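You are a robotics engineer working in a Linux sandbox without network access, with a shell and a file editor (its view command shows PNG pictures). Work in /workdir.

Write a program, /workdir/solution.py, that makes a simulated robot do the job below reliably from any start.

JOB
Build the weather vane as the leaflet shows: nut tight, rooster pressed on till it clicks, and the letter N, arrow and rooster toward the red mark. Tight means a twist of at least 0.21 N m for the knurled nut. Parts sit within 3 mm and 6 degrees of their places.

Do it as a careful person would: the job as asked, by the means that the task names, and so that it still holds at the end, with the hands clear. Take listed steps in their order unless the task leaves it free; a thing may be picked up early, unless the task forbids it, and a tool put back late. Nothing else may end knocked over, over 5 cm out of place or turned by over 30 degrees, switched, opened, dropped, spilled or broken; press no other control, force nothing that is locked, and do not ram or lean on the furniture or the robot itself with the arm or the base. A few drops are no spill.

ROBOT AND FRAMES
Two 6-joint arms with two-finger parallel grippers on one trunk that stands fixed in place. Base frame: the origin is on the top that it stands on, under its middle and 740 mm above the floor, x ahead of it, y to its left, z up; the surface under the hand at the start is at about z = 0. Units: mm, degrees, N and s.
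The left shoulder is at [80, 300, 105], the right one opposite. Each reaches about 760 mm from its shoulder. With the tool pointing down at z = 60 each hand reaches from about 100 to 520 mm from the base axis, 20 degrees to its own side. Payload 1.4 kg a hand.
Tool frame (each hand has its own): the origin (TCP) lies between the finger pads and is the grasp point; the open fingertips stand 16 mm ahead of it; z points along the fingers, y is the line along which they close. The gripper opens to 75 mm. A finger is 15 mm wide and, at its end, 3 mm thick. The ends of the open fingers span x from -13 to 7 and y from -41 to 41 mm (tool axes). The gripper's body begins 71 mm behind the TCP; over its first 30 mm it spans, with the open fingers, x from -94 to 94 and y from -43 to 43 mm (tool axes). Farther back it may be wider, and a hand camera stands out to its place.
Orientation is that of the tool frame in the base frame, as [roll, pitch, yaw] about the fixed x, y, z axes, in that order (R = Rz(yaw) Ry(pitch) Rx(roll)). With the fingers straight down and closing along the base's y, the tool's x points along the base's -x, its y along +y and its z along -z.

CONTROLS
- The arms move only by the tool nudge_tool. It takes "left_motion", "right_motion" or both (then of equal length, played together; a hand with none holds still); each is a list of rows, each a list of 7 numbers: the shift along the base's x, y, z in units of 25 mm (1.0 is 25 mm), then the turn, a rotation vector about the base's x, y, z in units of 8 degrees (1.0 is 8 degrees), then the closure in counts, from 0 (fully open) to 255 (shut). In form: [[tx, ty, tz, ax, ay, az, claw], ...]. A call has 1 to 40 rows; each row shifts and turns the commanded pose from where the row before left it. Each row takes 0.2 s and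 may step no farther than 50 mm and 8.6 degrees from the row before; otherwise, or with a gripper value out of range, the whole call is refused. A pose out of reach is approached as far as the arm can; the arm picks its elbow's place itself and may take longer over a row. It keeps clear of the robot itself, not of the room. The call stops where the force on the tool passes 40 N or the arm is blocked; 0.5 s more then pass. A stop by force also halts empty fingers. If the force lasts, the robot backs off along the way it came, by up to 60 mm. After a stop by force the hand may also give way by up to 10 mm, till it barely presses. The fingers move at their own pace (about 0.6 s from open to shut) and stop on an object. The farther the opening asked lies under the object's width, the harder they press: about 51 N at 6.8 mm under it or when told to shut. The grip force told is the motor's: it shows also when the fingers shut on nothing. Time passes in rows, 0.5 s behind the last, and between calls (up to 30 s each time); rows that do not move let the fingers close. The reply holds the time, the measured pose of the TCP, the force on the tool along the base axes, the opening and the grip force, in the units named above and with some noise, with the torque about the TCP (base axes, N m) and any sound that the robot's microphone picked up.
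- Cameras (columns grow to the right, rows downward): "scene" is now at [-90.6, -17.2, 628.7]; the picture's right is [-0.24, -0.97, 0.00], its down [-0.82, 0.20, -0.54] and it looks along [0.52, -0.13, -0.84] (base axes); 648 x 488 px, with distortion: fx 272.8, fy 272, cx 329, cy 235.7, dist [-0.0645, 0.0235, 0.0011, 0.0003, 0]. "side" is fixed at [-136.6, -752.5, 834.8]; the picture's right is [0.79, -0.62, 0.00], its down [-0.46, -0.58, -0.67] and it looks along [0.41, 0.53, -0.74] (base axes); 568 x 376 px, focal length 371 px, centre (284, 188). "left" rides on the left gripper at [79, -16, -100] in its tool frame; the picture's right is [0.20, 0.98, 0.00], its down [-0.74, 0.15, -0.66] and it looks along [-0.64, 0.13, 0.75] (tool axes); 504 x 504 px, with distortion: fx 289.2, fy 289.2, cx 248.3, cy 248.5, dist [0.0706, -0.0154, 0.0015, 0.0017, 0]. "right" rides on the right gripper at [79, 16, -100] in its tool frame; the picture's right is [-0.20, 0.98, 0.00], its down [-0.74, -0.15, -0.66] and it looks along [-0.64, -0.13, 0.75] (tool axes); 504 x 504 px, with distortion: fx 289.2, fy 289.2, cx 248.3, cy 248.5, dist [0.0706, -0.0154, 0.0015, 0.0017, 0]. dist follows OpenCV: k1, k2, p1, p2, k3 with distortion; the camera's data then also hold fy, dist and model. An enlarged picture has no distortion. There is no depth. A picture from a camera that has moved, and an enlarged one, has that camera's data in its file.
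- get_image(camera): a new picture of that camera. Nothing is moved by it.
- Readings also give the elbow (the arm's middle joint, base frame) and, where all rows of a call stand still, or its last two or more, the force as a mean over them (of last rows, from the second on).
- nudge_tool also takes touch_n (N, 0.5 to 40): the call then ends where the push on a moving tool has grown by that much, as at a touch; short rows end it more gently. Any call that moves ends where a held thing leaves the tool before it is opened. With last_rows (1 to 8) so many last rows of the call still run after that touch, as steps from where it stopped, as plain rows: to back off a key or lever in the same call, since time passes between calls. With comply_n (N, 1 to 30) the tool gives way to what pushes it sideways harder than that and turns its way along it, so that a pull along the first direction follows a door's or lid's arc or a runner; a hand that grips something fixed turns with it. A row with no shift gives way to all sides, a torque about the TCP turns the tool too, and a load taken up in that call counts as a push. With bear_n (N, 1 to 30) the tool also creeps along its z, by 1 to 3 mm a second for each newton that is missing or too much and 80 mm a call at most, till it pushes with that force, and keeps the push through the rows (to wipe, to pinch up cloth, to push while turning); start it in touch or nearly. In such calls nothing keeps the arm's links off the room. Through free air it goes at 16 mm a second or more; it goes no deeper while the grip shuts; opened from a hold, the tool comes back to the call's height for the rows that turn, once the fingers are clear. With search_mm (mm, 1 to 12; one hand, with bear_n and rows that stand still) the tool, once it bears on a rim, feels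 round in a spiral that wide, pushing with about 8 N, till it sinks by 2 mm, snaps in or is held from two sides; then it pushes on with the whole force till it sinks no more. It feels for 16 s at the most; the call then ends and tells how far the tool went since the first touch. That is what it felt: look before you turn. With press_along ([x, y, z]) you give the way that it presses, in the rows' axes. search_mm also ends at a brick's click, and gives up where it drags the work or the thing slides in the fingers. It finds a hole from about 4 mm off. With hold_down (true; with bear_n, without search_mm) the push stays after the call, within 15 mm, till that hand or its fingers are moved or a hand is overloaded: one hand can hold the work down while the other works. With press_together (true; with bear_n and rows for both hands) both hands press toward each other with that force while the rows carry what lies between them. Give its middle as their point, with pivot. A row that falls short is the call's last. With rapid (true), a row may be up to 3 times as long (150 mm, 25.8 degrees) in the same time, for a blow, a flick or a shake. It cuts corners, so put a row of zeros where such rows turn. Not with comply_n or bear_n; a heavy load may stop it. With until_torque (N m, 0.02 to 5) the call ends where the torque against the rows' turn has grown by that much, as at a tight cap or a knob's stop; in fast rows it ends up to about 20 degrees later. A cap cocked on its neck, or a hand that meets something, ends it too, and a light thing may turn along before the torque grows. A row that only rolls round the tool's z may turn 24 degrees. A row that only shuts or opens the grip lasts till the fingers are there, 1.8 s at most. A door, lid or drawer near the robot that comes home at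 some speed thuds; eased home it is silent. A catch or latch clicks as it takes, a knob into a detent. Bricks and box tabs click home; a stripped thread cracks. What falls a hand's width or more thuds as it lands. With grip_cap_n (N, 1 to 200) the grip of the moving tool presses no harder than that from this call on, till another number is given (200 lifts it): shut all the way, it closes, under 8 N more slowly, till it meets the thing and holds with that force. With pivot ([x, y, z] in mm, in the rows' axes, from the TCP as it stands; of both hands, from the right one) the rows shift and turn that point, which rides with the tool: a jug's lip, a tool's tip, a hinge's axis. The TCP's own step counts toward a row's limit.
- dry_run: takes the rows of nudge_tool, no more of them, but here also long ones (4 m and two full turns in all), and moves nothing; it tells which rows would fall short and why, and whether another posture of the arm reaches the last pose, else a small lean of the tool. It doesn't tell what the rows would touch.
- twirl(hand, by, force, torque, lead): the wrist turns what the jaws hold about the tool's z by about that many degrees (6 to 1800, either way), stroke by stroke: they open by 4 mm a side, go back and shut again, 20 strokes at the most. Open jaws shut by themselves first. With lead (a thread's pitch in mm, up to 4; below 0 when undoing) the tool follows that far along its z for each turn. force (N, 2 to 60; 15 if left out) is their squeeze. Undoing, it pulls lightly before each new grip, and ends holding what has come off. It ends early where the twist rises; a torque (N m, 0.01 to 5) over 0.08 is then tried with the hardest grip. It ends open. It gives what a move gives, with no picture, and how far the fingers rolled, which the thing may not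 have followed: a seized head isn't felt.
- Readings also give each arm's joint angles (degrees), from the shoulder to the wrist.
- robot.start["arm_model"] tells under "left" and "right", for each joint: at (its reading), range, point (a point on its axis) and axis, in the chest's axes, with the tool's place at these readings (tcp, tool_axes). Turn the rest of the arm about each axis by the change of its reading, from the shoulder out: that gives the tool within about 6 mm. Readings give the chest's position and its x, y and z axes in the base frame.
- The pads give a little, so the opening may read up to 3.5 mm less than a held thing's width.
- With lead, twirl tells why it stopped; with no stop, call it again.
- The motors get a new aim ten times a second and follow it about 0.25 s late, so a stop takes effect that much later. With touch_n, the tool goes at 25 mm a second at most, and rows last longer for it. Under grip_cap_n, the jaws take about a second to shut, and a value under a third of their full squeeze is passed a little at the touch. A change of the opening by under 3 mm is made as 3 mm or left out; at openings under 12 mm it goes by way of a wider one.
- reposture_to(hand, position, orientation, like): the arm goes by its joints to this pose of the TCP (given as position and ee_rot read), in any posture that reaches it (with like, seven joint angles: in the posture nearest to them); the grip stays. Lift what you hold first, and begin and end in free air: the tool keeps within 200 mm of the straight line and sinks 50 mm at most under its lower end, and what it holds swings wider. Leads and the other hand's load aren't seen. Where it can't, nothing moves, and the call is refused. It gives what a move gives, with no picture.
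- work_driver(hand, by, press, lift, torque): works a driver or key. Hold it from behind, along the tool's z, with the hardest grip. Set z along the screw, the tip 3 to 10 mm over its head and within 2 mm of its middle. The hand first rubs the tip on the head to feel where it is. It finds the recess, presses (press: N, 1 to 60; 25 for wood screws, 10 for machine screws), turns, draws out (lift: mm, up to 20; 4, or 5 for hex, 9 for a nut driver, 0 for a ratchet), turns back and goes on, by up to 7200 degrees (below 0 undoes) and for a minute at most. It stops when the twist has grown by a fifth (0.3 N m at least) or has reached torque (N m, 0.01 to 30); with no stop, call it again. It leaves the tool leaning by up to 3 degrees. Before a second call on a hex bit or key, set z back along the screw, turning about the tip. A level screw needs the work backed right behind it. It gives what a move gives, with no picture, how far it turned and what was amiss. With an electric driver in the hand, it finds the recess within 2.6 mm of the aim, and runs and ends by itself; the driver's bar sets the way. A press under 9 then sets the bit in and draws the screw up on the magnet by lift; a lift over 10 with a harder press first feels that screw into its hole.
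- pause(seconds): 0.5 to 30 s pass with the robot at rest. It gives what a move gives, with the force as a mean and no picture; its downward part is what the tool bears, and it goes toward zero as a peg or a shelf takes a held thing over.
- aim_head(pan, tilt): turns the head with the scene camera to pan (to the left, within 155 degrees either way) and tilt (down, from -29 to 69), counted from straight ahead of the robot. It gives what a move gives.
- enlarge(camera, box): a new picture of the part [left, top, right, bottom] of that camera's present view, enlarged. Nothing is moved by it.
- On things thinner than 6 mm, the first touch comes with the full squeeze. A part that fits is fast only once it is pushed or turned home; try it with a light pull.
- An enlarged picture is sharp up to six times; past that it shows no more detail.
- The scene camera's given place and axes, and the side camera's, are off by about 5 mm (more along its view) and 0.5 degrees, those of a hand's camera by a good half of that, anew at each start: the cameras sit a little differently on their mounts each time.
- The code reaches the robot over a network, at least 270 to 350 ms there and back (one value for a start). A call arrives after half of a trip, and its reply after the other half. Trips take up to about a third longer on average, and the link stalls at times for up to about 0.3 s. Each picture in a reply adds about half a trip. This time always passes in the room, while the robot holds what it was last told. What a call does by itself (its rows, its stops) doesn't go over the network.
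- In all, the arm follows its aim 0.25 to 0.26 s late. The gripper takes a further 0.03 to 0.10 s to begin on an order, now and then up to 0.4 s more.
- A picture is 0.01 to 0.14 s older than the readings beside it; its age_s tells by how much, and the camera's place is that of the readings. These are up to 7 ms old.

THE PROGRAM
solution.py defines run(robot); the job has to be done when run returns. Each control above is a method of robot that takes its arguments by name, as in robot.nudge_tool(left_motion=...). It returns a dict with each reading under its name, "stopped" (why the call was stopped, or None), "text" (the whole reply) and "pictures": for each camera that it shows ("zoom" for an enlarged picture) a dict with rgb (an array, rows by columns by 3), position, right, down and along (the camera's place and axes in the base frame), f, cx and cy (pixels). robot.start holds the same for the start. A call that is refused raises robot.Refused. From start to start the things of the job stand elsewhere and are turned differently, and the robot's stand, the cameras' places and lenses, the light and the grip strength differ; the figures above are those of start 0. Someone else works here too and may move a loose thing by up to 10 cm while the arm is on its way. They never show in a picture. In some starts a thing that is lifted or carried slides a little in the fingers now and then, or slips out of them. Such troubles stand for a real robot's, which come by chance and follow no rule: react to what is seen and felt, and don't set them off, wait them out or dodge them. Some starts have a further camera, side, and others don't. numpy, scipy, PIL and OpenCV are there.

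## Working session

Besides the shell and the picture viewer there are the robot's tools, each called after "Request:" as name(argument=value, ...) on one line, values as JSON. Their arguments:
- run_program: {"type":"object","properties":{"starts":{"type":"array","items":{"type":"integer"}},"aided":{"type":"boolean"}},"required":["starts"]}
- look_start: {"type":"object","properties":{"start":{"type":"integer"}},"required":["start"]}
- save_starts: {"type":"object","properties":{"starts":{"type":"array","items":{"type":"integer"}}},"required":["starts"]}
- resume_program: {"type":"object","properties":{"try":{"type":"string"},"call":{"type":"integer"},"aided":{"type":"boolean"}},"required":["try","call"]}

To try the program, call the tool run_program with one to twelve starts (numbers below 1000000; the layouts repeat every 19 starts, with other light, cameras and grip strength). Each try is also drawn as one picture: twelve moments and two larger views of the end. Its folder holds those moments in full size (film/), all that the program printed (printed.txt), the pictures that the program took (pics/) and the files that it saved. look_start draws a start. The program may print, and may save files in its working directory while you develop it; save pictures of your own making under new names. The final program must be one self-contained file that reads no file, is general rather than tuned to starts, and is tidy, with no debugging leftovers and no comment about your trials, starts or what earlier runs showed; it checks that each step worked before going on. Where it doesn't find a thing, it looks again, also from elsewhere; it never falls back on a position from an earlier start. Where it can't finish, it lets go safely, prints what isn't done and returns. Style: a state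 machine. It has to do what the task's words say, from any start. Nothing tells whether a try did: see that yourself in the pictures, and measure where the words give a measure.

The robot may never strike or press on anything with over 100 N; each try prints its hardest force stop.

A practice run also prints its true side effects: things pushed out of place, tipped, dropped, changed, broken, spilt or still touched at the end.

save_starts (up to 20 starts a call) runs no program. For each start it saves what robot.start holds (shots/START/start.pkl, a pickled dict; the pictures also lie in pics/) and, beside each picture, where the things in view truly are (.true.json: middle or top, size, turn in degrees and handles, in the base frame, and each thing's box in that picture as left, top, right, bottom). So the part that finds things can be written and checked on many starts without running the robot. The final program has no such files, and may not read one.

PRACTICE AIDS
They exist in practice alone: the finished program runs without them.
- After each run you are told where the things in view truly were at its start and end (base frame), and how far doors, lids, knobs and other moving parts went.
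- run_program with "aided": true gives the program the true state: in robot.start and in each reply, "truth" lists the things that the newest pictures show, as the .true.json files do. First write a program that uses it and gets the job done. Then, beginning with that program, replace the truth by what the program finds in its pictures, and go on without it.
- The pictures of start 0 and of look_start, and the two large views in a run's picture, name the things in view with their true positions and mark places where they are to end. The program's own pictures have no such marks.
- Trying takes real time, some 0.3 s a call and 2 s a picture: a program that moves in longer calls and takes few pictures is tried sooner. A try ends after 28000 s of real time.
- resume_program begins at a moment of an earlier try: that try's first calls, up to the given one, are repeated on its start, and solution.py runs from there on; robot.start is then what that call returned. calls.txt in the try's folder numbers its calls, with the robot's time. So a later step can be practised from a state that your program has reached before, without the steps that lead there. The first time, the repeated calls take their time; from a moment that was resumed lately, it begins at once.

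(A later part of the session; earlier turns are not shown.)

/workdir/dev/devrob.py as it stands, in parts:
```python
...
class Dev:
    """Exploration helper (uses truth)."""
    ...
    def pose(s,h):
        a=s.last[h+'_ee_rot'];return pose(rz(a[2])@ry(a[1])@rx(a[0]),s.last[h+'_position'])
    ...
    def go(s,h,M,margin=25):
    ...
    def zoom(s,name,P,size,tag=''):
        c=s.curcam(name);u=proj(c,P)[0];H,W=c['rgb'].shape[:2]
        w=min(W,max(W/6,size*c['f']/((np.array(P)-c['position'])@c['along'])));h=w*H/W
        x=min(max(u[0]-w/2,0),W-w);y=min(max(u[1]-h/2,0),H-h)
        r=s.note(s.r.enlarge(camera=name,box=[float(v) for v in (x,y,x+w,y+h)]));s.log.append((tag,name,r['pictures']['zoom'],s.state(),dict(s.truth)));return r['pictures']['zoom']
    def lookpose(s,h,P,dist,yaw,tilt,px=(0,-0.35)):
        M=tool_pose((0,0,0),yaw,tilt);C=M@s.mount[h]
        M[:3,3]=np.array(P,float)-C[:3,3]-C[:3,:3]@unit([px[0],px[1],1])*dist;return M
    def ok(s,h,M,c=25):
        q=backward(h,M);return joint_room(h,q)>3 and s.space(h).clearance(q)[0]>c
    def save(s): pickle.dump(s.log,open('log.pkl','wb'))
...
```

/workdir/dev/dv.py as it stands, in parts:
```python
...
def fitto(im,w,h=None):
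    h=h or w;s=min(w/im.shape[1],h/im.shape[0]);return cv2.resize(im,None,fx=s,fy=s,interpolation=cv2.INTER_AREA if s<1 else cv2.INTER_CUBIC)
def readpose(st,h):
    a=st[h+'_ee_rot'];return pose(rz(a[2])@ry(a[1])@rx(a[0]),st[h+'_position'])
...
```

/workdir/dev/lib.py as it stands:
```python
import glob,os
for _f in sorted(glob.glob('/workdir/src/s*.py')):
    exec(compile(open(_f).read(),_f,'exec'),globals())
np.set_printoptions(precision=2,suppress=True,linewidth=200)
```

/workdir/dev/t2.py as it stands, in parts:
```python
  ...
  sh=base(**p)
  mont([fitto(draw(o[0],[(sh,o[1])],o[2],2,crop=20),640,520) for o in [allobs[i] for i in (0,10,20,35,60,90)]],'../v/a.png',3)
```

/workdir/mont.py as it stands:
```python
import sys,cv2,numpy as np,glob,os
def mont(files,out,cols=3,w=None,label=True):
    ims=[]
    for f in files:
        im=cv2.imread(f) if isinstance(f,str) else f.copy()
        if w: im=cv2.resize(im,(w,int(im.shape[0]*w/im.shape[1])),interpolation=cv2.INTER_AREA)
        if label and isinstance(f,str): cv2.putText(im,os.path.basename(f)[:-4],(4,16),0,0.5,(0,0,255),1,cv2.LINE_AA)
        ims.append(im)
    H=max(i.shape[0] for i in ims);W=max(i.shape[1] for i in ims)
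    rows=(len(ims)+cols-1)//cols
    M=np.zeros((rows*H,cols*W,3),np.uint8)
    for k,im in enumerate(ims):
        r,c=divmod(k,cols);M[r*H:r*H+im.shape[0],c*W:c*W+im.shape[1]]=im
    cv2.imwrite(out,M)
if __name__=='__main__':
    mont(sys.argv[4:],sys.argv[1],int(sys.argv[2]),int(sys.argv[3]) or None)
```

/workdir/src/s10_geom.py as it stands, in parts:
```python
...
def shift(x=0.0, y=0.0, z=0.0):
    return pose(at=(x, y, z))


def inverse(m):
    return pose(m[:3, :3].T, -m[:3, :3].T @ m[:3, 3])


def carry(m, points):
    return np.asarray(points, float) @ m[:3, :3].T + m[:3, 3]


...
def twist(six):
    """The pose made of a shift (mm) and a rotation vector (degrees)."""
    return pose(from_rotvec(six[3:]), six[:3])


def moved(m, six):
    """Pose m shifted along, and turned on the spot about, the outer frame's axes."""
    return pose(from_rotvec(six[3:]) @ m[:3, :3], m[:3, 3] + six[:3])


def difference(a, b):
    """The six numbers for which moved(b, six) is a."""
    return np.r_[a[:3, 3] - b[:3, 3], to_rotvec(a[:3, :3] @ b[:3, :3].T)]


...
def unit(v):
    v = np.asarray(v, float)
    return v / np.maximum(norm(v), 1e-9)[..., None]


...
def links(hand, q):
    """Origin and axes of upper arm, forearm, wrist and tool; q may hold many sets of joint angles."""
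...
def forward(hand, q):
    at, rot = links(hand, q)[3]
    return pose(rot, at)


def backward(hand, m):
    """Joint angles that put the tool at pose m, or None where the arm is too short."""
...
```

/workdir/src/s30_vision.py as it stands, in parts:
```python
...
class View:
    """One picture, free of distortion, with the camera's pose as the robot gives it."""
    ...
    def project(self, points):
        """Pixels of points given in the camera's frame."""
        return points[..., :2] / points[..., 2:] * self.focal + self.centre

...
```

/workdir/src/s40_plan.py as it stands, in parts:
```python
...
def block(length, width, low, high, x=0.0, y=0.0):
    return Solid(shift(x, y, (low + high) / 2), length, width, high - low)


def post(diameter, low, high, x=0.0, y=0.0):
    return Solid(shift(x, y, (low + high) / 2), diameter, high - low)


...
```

View /workdir/v/a.png

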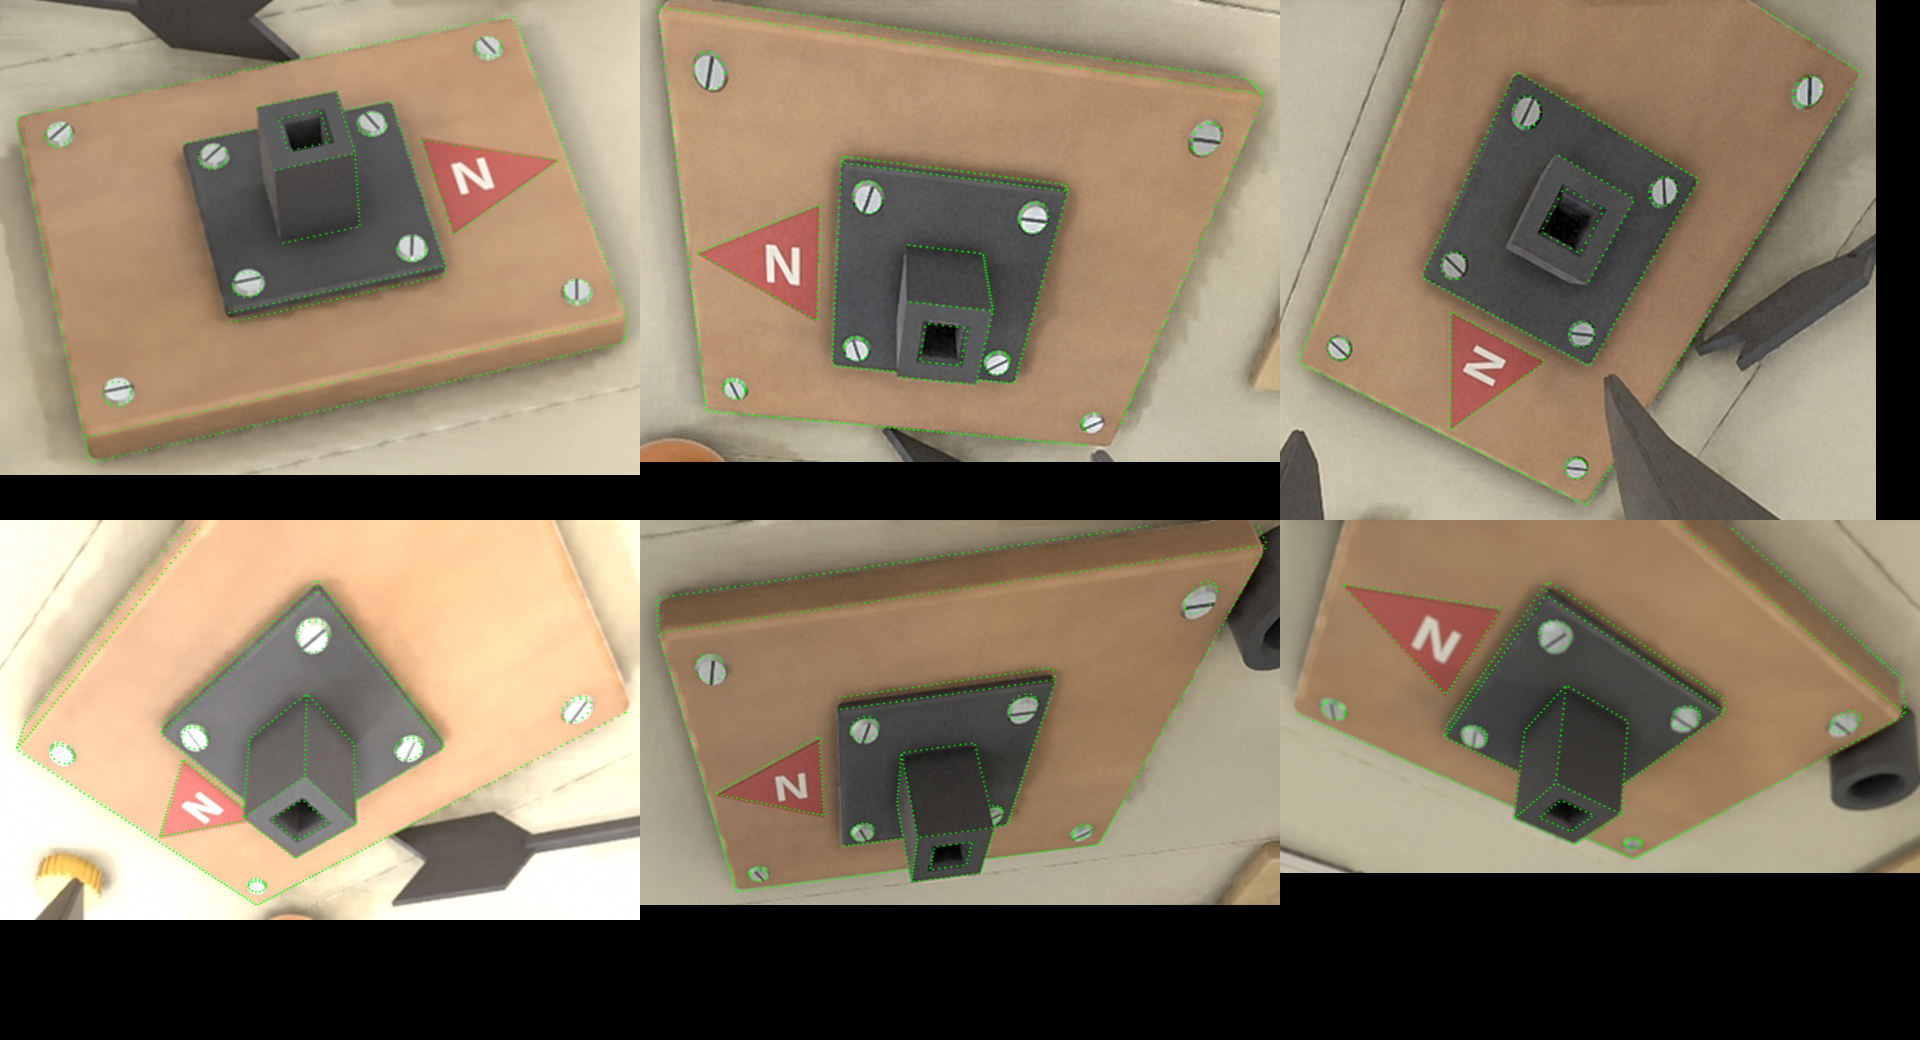

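```bash
cd /workdir/dev; cat > t3.py <<'EOF'
from dv import *
from scipy.optimize import least_squares
p,obs=pickle.load(open('/tmp/baseobs.pkl','rb'))
for run in ('005_start10','005_start15'):
  for h in HANDS:
    O=[o for o in obs if o[1]==run and o[2]==h]
    B=O[0][4];Q=[];E=[];CT=[];H=[]
    for W,_,_,st,_,f,G in O:
        Hr=readpose(st,h);mount=inverse(Hr)@G;Ht=B@inverse(W)@inverse(mount)
        Q.append(backward(h,Hr));E.append(difference(Ht,Hr));CT.append(inverse(W));H.append(Hr)
    Q=np.array(Q);E=np.array(E)
    if run=='005_start10' and h=='right': print(np.c_[Q,E].round(1))
    def res(x,mode):
        Bx=moved(B,np.r_[x[0],x[1],0,0,0,x[2]]);r=[]
        for q,C,Hr in zip(Q,CT,H):
            C=C.copy();C[:3,3]*=1+x[3]
            M=forward(h,q+x[10:16]*(mode>0))
            r.append(difference(Bx@C@inverse(mount@twist(x[4:10])),M)*[1,1,1,3,3,3])
        return np.r_[np.ravel(r),x[:3]*0.01,x[4:]*0.01]
    for mode in (0,1):
        s=least_squares(res,np.zeros(16),args=(mode,),loss='soft_l1');r=s.fun[:6*len(Q)].reshape(-1,6)/[1,1,1,3,3,3]
        print(run,h,mode,'rms',r.std(0),'x',s.x[:3],round(s.x[3],4),s.x[4:10],s.x[10:])
EOF
python3 t3.py
```

```text
[[  23.   -10.7  117.4   41.8   -2.4   -3.9   -2.1   -3.1   -2.4   -2.1   -1.5    2.1]
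 [  37.9   -9.3  118.    35.6   -5.3   -7.3   -1.5   -6.3    0.2   -2.    -1.4    1.6]
 [  38.6  -22.2  110.5   60.3   -8.7  -13.6   -0.5   -6.3   -1.    -1.9   -1.5    2.1]
 [  31.7    9.5   85.9   72.1  -10.4  -40.1   -5.    -1.4    2.6   -1.5   -0.9    2.8]
 [  39.8   16.2   75.4   79.3  -17.5  -62.    -3.5   -2.3   -1.    -0.6   -1.2    3.1]
 [  31.7    9.1   89.7   79.8  -11.3  -82.    -3.7    3.5    2.2   -1.2   -1.     2.8]
 [  52.8    9.    93.1   67.5  -35.2  -72.7   -2.2    0.7   -1.    -2.2   -0.7    1.9]
 [  56.9   -1.3   91.8   72.6  -28.5  -57.5   -2.    -3.    -0.1   -1.6   -1.1    2.4]
 [  35.5   28.4   66.    75.9   -3.5  -18.5   -2.1   -3.5    2.8   -1.6   -1.3    2.4]
 [  29.9   23.8   67.1   80.9   -1.9  -14.4   -2.4   -4.2    2.7   -1.3   -1.1    2.9]
 [  26.7   25.7   67.    80.3    0.4    1.7   -1.8   -1.9   -0.3   -2.3   -2.     2.5]
 [  32.    16.    82.9   74.    11.6   58.8    5.1   -6.7    3.    -1.3   -2.2    2.7]
 [  26.2   21.9   71.6   81.4   13.7   70.7    6.2   -7.     3.2   -1.3   -1.8    2.8]
 [  19.9   27.7   68.2   79.    21.1   75.2    6.5   -7.7    1.8   -1.5   -1.8    2.7]
 [  20.2   13.1   85.1   79.1   24.8   84.2    6.9   -8.1    1.3   -1.3   -2.3    2.6]
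 [  34.7   12.3   87.6   81.1    4.2  106.4    9.2   -1.2    4.4   -0.9   -1.4    3.1]
 [  41.8   11.5   82.    84.6   -7.   104.8    7.6    2.7    4.9   -1.8   -1.1    3.5]
 [  26.9    3.7   95.    66.9   18.2   49.6    2.6   -7.3    1.2   -1.7   -2.4    2.5]
 [  10.1  -15.6  106.    68.7   28.2   51.2    1.4   -7.5   -2.7   -2.2   -2.5    2.1]
 [   7.    29.8   76.3   84.5   20.5  -60.8   -2.1    0.5    1.7   -0.4   -2.2    3.2]
 [  -1.8   31.5   71.6   80.8   31.1  -83.2   -1.3    1.6    0.9   -1.1   -1.9    2.9]
 [   9.    27.3   71.5   80.    16.   -93.9   -0.7    3.4    1.6   -1.4   -1.2    3. ]
 [   9.1   18.1   83.7   73.7   12.7 -110.8    0.4    3.1    2.7   -1.6   -1.1    2.8]
 [   6.9    7.4   86.7   78.5   19.2 -110.8   -0.     3.2    2.4   -1.4   -1.6    2.7]
 [  -4.    11.9   79.2   84.2   28.7  -99.9   -0.6    1.7    1.4   -1.6   -1.7    2.5]
 [   2.5    6.2  113.8   54.2   29.5 -101.6   -1.7    1.2    2.2   -1.4   -2.5    2.3]]
005_start10 right 0 rms [0.9  1.52 1.7  1.01 0.54 0.25] x [-3.21  0.16  0.89] 0.0057 [-9.13 -0.83 -6.16 -0.68  2.57 -2.96] [0. 0. 0. 0. 0. 0.]
005_start10 right 1 rms [0.96 1.26 1.08 0.33 0.33 0.2 ] x [-10.53  12.04   2.44] 0.0049 [-12.32   2.51  -6.07   0.3    3.49  -3.8 ] [ 2.8  -0.49  0.74 -0.8  -1.53 -2.42]
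005_start10 left 0 rms [1.67 1.13 1.58 0.31 0.67 0.29] x [-4.78 -3.16 -0.51] -0.0002 [-3.98 -3.92  8.69 -0.    0.99  1.3 ] [0. 0. 0. 0. 0. 0.]
005_start10 left 1 rms [1.42 1.   1.3  0.23 0.35 0.29] x [26.58 26.56  4.25] 0.0021 [-9.99  0.54  6.12 -0.06  2.77 -2.72] [ 4.16  0.5   0.24  0.14  1.53 -3.51]
005_start15 right 0 rms [1.72 2.18 3.78 1.15 0.62 0.46] x [-6.04  0.98 -0.21] -0.0099 [-2.21  0.2   2.83  1.51  0.04 -0.08] [0. 0. 0. 0. 0. 0.]
005_start15 right 1 rms [1.51 0.82 3.03 0.54 0.4  0.26] x [-43.99  34.72   6.78] -0.0058 [ 81.16  17.2   16.74  -0.01 -27.04  30.27] [ 5.61 -0.06  0.84 -0.29  2.27 41.88]
005_start15 left 0 rms [1.52 1.43 1.61 0.39 0.48 0.33] x [-7.1  -4.5  -0.95] -0.0022 [ 0.23 -5.67  0.76 -1.   -0.34  0.77] [0. 0. 0. 0. 0. 0.]
005_start15 left 1 rms [1.27 1.06 1.42 0.27 0.34 0.34] x [28.46 39.09  6.45] 0.0019 [-113.63   40.56   33.52   -0.34   39.57  -45.03] [  6.75   0.22   0.55  -0.87   0.96 -60.21]
```

```bash
cd /workdir/dev; cat > t3.py <<'EOF'
from dv import *
from scipy.optimize import least_squares
p,obs=pickle.load(open('/tmp/baseobs.pkl','rb'))
def model(h,q,x,mode,dq):
    q=q+x[10:16]*('j' in mode)
    if 'b' in mode: q=q+x[28:34]*np.sign(dq)
    M=forward(h,q)
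    if 'w' in mode: M=moved(M,x[16:22])
    if 'B' in mode: S=shift(*SHOULDER[h]);M=S@twist(x[22:28])@inverse(S)@M
    if 'g' in mode:
        L=links(h,q);d=M[:3,3]-SHOULDER[h];rad=np.hypot(*d[:2]);ax=np.cross(UP,unit(d*[1,1,0]))
        M=moved(M,np.r_[0,0,x[34]*(rad-350)/100,ax*x[35]*(rad-350)/100])
    return M
for run in ('005_start10','005_start15'):
  for h in HANDS:
    O=[o for o in obs if o[1]==run and o[2]==h]
    B=O[0][4];Q=[];WW=[]
    for W,_,_,st,_,f,G in O:
        Hr=readpose(st,h);mount=inverse(Hr)@G;Q.append(backward(h,Hr));WW.append(W)
    Q=np.array(Q);DQ=np.diff(Q,axis=0,prepend=Q[:1])
    def res(x,mode):
        Bx=moved(B,np.r_[x[0],x[1],0,0,0,x[2]]);r=[]
        for q,W,dq in zip(Q,WW,DQ):
            W=W.copy();W[:3,3]*=1+x[3]*0.01
            C=model(h,q,x,mode,dq)@mount@twist(x[4:10])
            r.append(difference(C@W,Bx)*[1,1,1,3,3,3])
        return np.r_[np.ravel(r),x[:3]/[5,5,.5],x[3]/2,x[4:10]/[3,3,3,.4,.4,.4],x[10:16]/2,x[16:22]/[5,5,5,3,3,3],x[22:28]/[5,5,5,1,1,1],x[28:]]
    for mode in ('w','j','jw','jB','jwg','jwb','jwBgb'):
        s=least_squares(res,np.zeros(36),args=(mode,),loss='soft_l1');r=s.fun[:6*len(Q)].reshape(-1,6)/[1,1,1,3,3,3]
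        print(run,h,mode,'rms',r.std(0),*(['sc',round(s.x[3],2),'m',s.x[4:10],'j',s.x[10:16],'w',s.x[16:22]] if mode=='jw' else []),*([s.x[28:34]] if mode=='jwb' else []))
EOF
python3 t3.py
```

```text
005_start10 right w rms [1.06 1.41 1.5  0.39 0.33 0.33]
005_start10 right j rms [0.97 1.03 1.08 0.34 0.31 0.2 ]
005_start10 right jw rms [0.94 1.01 1.07 0.34 0.31 0.2 ] sc 0.7 m [-1.03  2.09 -7.81  0.26  0.07  0.03] j [ 0.22 -0.51  0.48 -0.53 -1.34  2.53] w [ 0.98  1.22 -1.79 -0.18 -0.1   0.32]
005_start10 right jB rms [0.94 1.05 1.06 0.34 0.31 0.2 ]
005_start10 right jwg rms [0.93 1.01 1.04 0.33 0.31 0.2 ]
005_start10 right jwb rms [0.86 0.93 1.08 0.34 0.31 0.2 ] [-0.06  0.02  0.03  0.   -0.07 -0.06]
005_start10 right jwBgb rms [0.83 0.92 1.09 0.33 0.29 0.2 ]
005_start10 left w rms [1.56 1.03 1.38 0.2  0.35 0.28]
005_start10 left j rms [1.24 1.   1.13 0.24 0.35 0.29]
005_start10 left jw rms [1.25 1.01 1.1  0.22 0.34 0.27] sc 0.19 m [-0.8   1.56  5.45 -0.02  0.13  0.09] j [0.04 0.61 0.33 0.13 0.79 1.11] w [ 1.67 -0.62  0.46  0.58 -0.98 -0.31]
005_start10 left jB rms [1.26 0.98 1.04 0.25 0.33 0.28]
005_start10 left jwg rms [1.25 1.01 1.09 0.22 0.33 0.27]
005_start10 left jwb rms [1.3  0.92 1.06 0.21 0.33 0.24] [-0.01 -0.05 -0.01 -0.   -0.09 -0.06]
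005_start10 left jwBgb rms [1.27 0.92 1.05 0.22 0.31 0.24]
005_start15 right w rms [1.55 2.91 3.11 0.72 0.38 0.58]
005_start15 right j rms [1.11 1.45 1.85 0.57 0.36 0.25]
005_start15 right jw rms [0.85 1.29 1.95 0.49 0.36 0.21] sc 0.55 m [-2.32  1.53 -1.44 -0.01 -0.48 -0.23] j [-1.55  0.08 -0.4   0.98  3.15  0.38] w [ 3.    1.58 -5.09 -0.85 -1.04  1.09]
005_start15 right jB rms [0.91 1.27 1.99 0.49 0.36 0.22]
005_start15 right jwg rms [0.82 1.3  1.93 0.48 0.34 0.21]
005_start15 right jwb rms [0.77 1.29 1.97 0.49 0.37 0.19] [ 0.01 -0.01  0.04  0.01  0.01 -0.09]
005_start15 right jwBgb rms [0.71 1.27 2.03 0.47 0.36 0.19]
005_start15 left w rms [1.3  0.89 1.34 0.24 0.32 0.27]
005_start15 left j rms [1.34 0.97 1.3  0.25 0.36 0.33]
005_start15 left jw rms [1.29 0.83 1.33 0.23 0.32 0.27] sc -0.11 m [ 0.06 -0.46 -1.96 -0.36  0.09  0.06] j [ 0.45  0.33 -0.   -0.07  0.08  0.58] w [ 2.29  0.3  -2.32  0.54 -1.09 -0.58]
005_start15 left jB rms [1.29 0.85 1.16 0.23 0.34 0.28]
005_start15 left jwg rms [1.29 0.83 1.33 0.22 0.33 0.27]
005_start15 left jwb rms [1.12 0.84 1.29 0.22 0.31 0.24] [-0.1   0.02  0.04 -0.   -0.07 -0.  ]
005_start15 left jwBgb rms [1.11 0.83 1.14 0.21 0.32 0.25]
```

```bash
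cd /workdir
cat > solution.py <<'EOF'
import sys;sys.path.insert(0,'/workdir/dev')
from devrob import *
def run(robot):
    d=Dev(robot)
    d.extra=[block(170,210,0,16,398,3),post(60,0,58,398,3)]
    home={h:np.array([-SIDE[h]*35,-25,100,70,0,0.]) for h in HANDS}
    for h in HANDS: d.go(h,home[h])
    rng=np.random.default_rng(1)
    def views(h,name,off,size,n,dist=(170,230),tag=None,want=None):
        t=d.truth[name];F=pose(rz(t['yaw']),t['centre']);P=carry(F,off);c=[]
        for k in range(1500):
            M=d.lookpose(h,P,rng.uniform(*dist),rng.uniform(-180,180),rng.uniform(-50,60),(0,-0.35))
            v=F[:3,:3].T@unit((M@d.mount[h])[:3,3]-P)
            if v[2]>0.05 and d.ok(h,M,25): c.append((M,v))
            if len(c)>80: break
        out=[]
        for w in want or [(0,1,0.1),(0,0,1),(1,1,1),(1,0,0.3)][:n]:
            k=int(np.argmax([np.abs(v)@unit(w) for M,v in c]));out.append(c.pop(k))
        for M,v in out:
            if d.go(h,M,25) is not None: d.zoom(h,P,size,tag or name)
    views('right','spacer sleeve',(0,0,0),70,3)
    views('right','small copper ball',(0,0,0),80,3)
    views('right','large copper ball',(0,0,0),100,3)
    views('right','compass cross',(0,0,0),250,3,(230,280))
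    views('right','compass cross',(0,0,0),70,3,tag='hub')
    views('right','compass cross',(-85,0,0),70,3,tag='end')
    views('right','knurled nut',(0,0,0),70,3)
    d.go('right',home['right'])
    for n in ('north','east','south','west'): views('left',n+' letter',(0,0,5),90,0,want=[(0,1,0.2),(0.3,1,1)])
    views('left','copper rooster',(0,0,0),160,3,(200,260))
    views('left','vane mast',(0,0,80),90,3,tag='masttop')
    views('left','vane mast',(0,0,-70),90,2,tag='mastfoot')
    views('left','vane arrow',(0,0,0),320,3,(260,320))
    views('left','vane arrow',(0,0,0),80,3,tag='arrowhub')
    views('left','letter holder',(0,0,0),330,3,(280,340))
    d.save()
EOF
```

```text
(no output)
```

Request:
run_program(starts=[15], aided=true)

```text
start 15: the program ran to its end; ended at 223 s after 95 calls; force stops 0; side effects: none; picture: runs/006_start15/film.png
truly, at the start (base frame, mm): vane mast middle [397.0, 248.0, 115.0], turned -72.0 degrees; spacer sleeve middle [343.0, 101.0, 13.0], turned -144.0 degrees; large copper ball middle [242.0, -236.0, 25.0], turned 110.0 degrees; compass cross middle [428.0, -298.0, 12.0], turned 137.0 degrees; north letter middle [277.0, 325.0, 41.0], turned -72.0 degrees; east letter middle [314.0, 211.0, 41.0], turned -72.0 degrees; south letter middle [259.0, 382.0, 41.0], turned -72.0 degrees; west letter middle [296.0, 268.0, 41.0], turned -72.0 degrees; small copper ball middle [268.0, -25.0, 16.0], turned -177.0 degrees; vane arrow middle [567.0, 174.0, 23.0], turned -66.0 degrees; knurled nut middle [133.0, -211.0, 7.0], turned -100.0 degrees; copper rooster middle [354.0, 381.0, 70.0], turned -72.0 degrees; letter holder middle [329.0, 310.0, 22.0], turned -72.0 degrees; arrow stand middle [519.0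, 223.0, 16.0], turned -85.0 degrees; weather vane leaflet middle [699.0, -235.0, 133.0], turned -91.0 degrees; porch watering can middle [740.0, 400.0, 151.0], turned -85.0 degrees
truly, at the end (base frame, mm): vane mast middle [397.0, 248.0, 115.0], turned -72.0 degrees; spacer sleeve middle [343.0, 101.0, 13.0], turned -144.0 degrees; large copper ball middle [242.0, -236.0, 25.0], turned 110.0 degrees; compass cross middle [428.0, -298.0, 12.0], turned 137.0 degrees; north letter middle [277.0, 325.0, 41.0], turned -72.0 degrees; east letter middle [314.0, 211.0, 41.0], turned -72.0 degrees; south letter middle [259.0, 382.0, 41.0], turned -72.0 degrees; west letter middle [296.0, 268.0, 41.0], turned -72.0 degrees; small copper ball middle [268.0, -25.0, 16.0], turned -177.0 degrees; vane arrow middle [567.0, 174.0, 23.0], turned -66.0 degrees; knurled nut middle [133.0, -211.0, 7.0], turned -100.0 degrees; copper rooster middle [354.0, 381.0, 70.0], turned -72.0 degrees; letter holder middle [329.0, 310.0, 22.0], turned -72.0 degrees; arrow stand middle [519.0, 223.0, 16.0], turned -85.0 degrees
```

```bash
cd /workdir/dev; cat > t4.py <<'EOF'
from dv import *
log=pickle.load(open('../runs/006_start15/log.pkl','rb'))
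def im(i,w=384):
    a=(255*(log[i][2]['rgb'][::-1,::-1,::-1]/255.)**0.6).astype(np.uint8);a=fitto(a,w).copy();cv2.putText(a,f'{i} {log[i][0]}',(4,16),0,0.5,(0,0,255),1,cv2.LINE_AA);return a
print(len(log))
mont([im(i) for i in (0,1,2,3,4,6,7,9,10,12,13,14,15,16,17,18,19,20)],'../v/a.png',6)
mont([im(i) for i in range(21,len(log))],'../v/b.png',6)
EOF
python3 t4.py
```

```text
46
```

View /workdir/v/a.png

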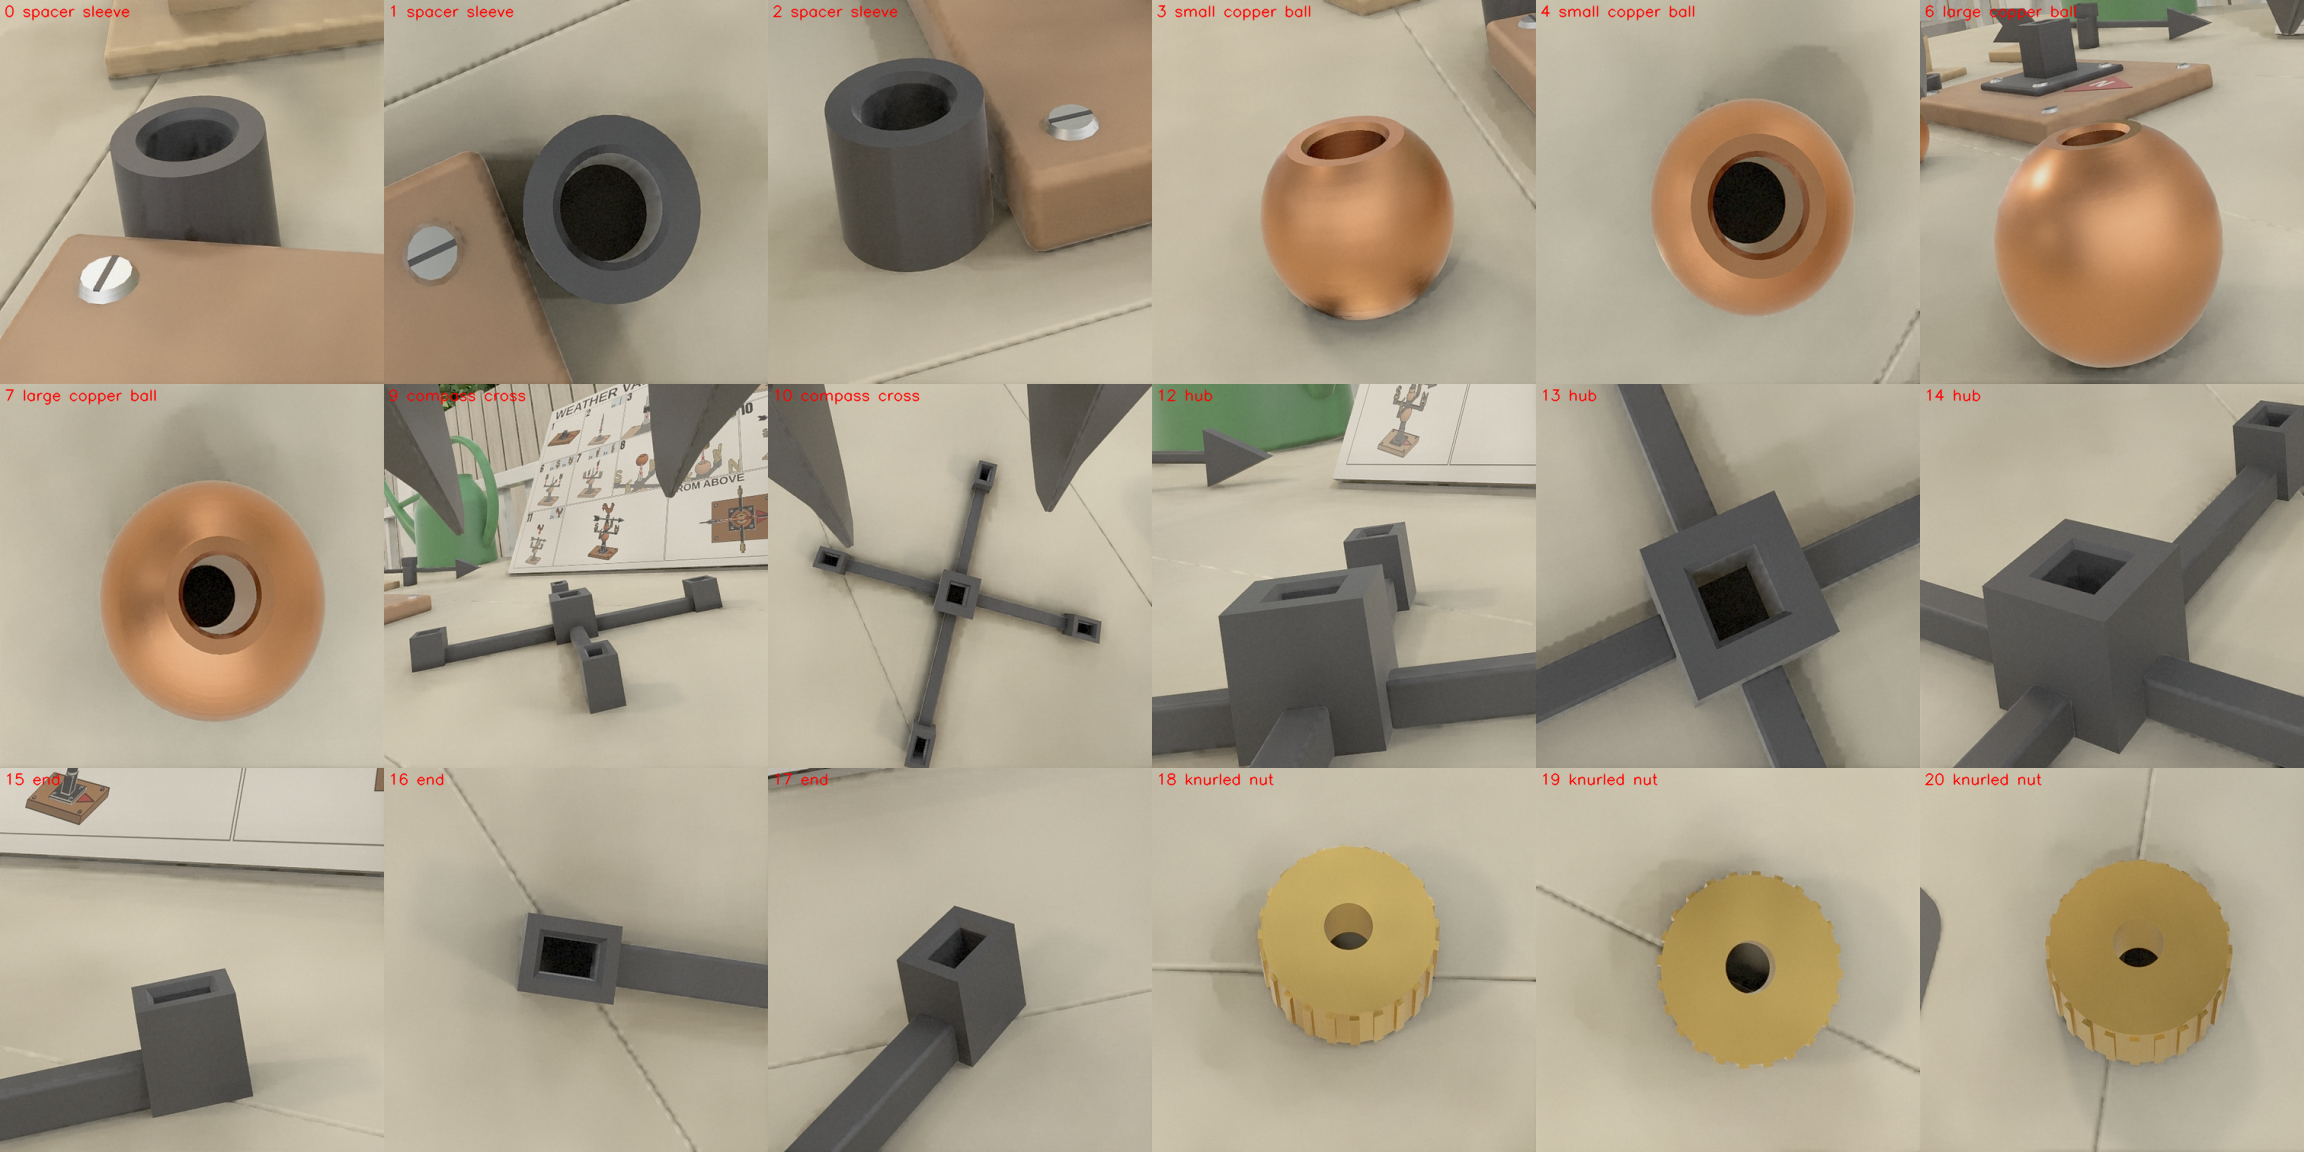

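View /workdir/v/b.png

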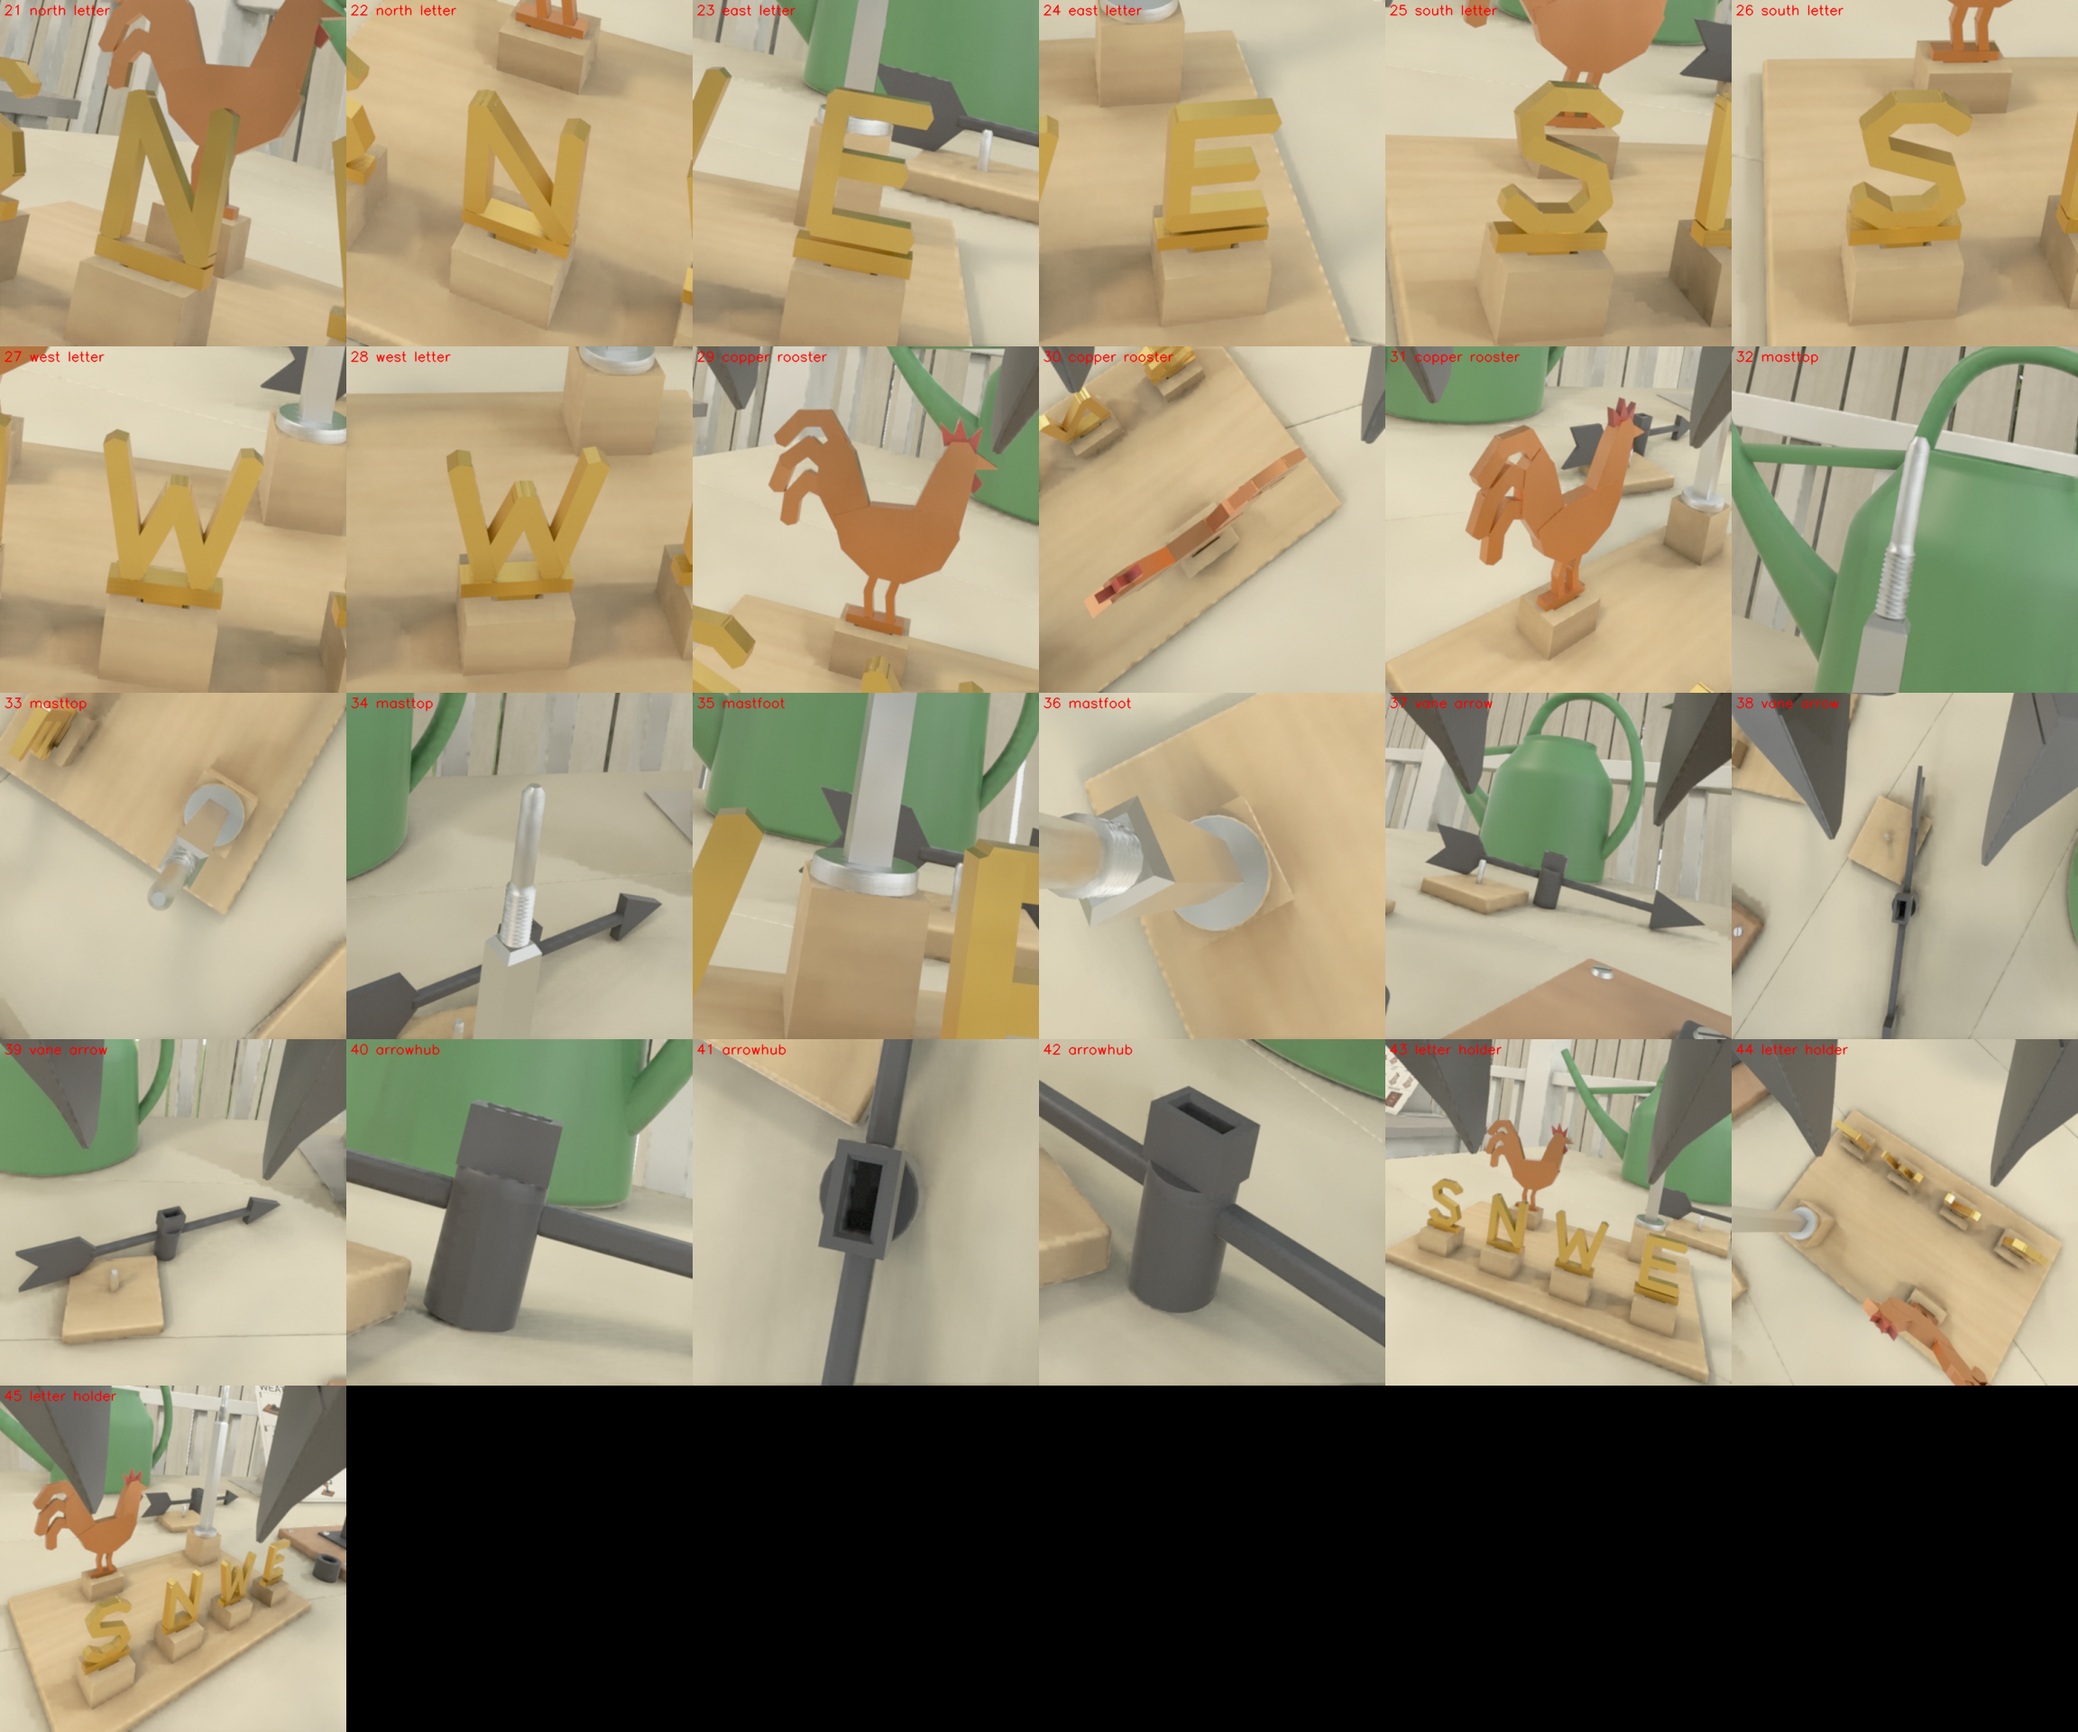

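```bash
cd /workdir/dev; cat > cal15.py <<'EOF'
from dv import *
from scipy.optimize import least_squares
p,obs=pickle.load(open('/tmp/baseobs.pkl','rb'))
CAL={}
for h in HANDS:
    O=[o for o in obs if o[1]=='005_start15' and o[2]==h];B=pose(rz(-90),(397.3,3,0))
    def res(x):
        r=[]
        for W,_,_,st,_,f,G in O:
            Hr=readpose(st,h);C=moved(forward(h,backward(h,Hr)+x[:6]),x[12:])@inverse(Hr)@G@twist(x[6:12])
            r.append(difference(C@W,B)*[1,1,1,3,3,3])
        return np.r_[np.ravel(r),x[:6]/2,x[6:12]/[3,3,3,.4,.4,.4],x[12:]/[5,5,5,3,3,3]]
    CAL[h]=least_squares(res,np.zeros(18),loss='soft_l1').x
def cam15(entry):
    tag,h,pic,st,tr=entry;v=View(pic);x=CAL[h];Hr=readpose(st,h)
    return v,moved(forward(h,backward(h,Hr)+x[:6]),x[12:])@inverse(Hr)@v.given@twist(x[6:12])
def rectify(v,W,xr,zr,s,grid=5,gamma=0.7):
    """W: plane frame (x, z in plane) in camera frame"""
    xs=np.arange(xr[0],xr[1],1/s);zs=np.arange(zr[1],zr[0],-1/s);X,Z=np.meshgrid(xs,zs)
    u=v.project(carry(W,np.stack([X,0*X,Z],-1)));im=cv2.remap(v.rgb,*u.astype(np.float32).transpose(2,0,1),cv2.INTER_CUBIC)
    im=(255*(im[...,::-1]/255.)**gamma).astype(np.uint8);ov=im.copy()
    for x in range(int(np.ceil(xr[0]/grid))*grid,int(xr[1]),grid):
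        c=int(round((x-xr[0])*s));ov[:,c]=(255,0,0)
        if x%(2*grid)==0: cv2.putText(im,str(x),(c+2,12),0,0.4,(0,0,255),1);cv2.putText(ov,str(x),(c+2,12),0,0.4,(0,0,255),1)
    for z in range(int(np.ceil(zr[0]/grid))*grid+grid,int(zr[1]),grid):
        c=int(round((zr[1]-z)*s));ov[c]=(255,0,0)
        if z%(2*grid)==0: cv2.putText(im,str(z),(2,c-2),0,0.4,(0,0,255),1);cv2.putText(ov,str(z),(2,c-2),0,0.4,(0,0,255),1)
    return cv2.addWeighted(im,0.7,ov,0.3,0)
def tpose(t): return pose(rz(t['yaw']),(*t['centre'][:2],0))
EOF
cat > t5.py <<'EOF'
from cal15 import *
log=pickle.load(open('../runs/006_start15/log.pkl','rb'))
ims=[]
for i in (21,23,25,27):
    v,C=cam15(log[i]);t=log[i][4][log[i][0]];ims.append(rectify(v,inverse(C)@tpose(t)@shift(y=-3),(-24,24),(8,74),10))
mont(ims,'../v/a.png',4)
v,C=cam15(log[29]);t=log[29][4]['copper rooster'];a=rectify(v,inverse(C)@tpose(t)@shift(y=-4),(-58,58),(10,132),8)
v,C=cam15(log[32]);t=log[32][4]['vane mast'];b=rectify(v,inverse(C)@tpose(t),(-14,14),(150,226),12)
v,C=cam15(log[35]);c=rectify(v,inverse(C)@tpose(t),(-20,20),(10,86),12)
cv2.imwrite('../v/b.png',np.hstack([cv2.copyMakeBorder(x,0,980-x.shape[0],0,0,0) for x in (a,b,c)]))
import json
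for s in (1,15,4,3,18):
    T={t['name']:t for t in json.load(open(f'../shots/{s}/pics/000_scene.true.json'))['things']};H=inverse(tpose(T['letter holder']))
    print([carry(H,T[n]['centre'])[:2].round(1).tolist() for n in ('vane mast','copper rooster','south letter','north letter','west letter','east letter')])
EOF
python3 t5.py
```

```text
[[79.8, 44.6], [-59.2, 45.0], [-90.8, -44.4], [-30.8, -45.5], [29.2, -45.5], [89.2, -45.6]]
[[80.0, 45.5], [-59.8, 45.7], [-90.1, -44.3], [-30.3, -44.8], [29.7, -44.4], [89.5, -44.9]]
[[80.2, 44.5], [-58.8, 45.3], [-89.6, -44.3], [-30.2, -44.7], [29.7, -44.3], [89.9, -45.2]]
[[79.7, 45.5], [-59.2, 45.3], [-89.6, -44.8], [-30.1, -44.7], [29.5, -44.6], [89.8, -43.8]]
[[80.2, 45.3], [-58.9, 45.2], [-89.1, -45.4], [-29.6, -45.4], [29.9, -45.4], [90.2, -44.9]]
```

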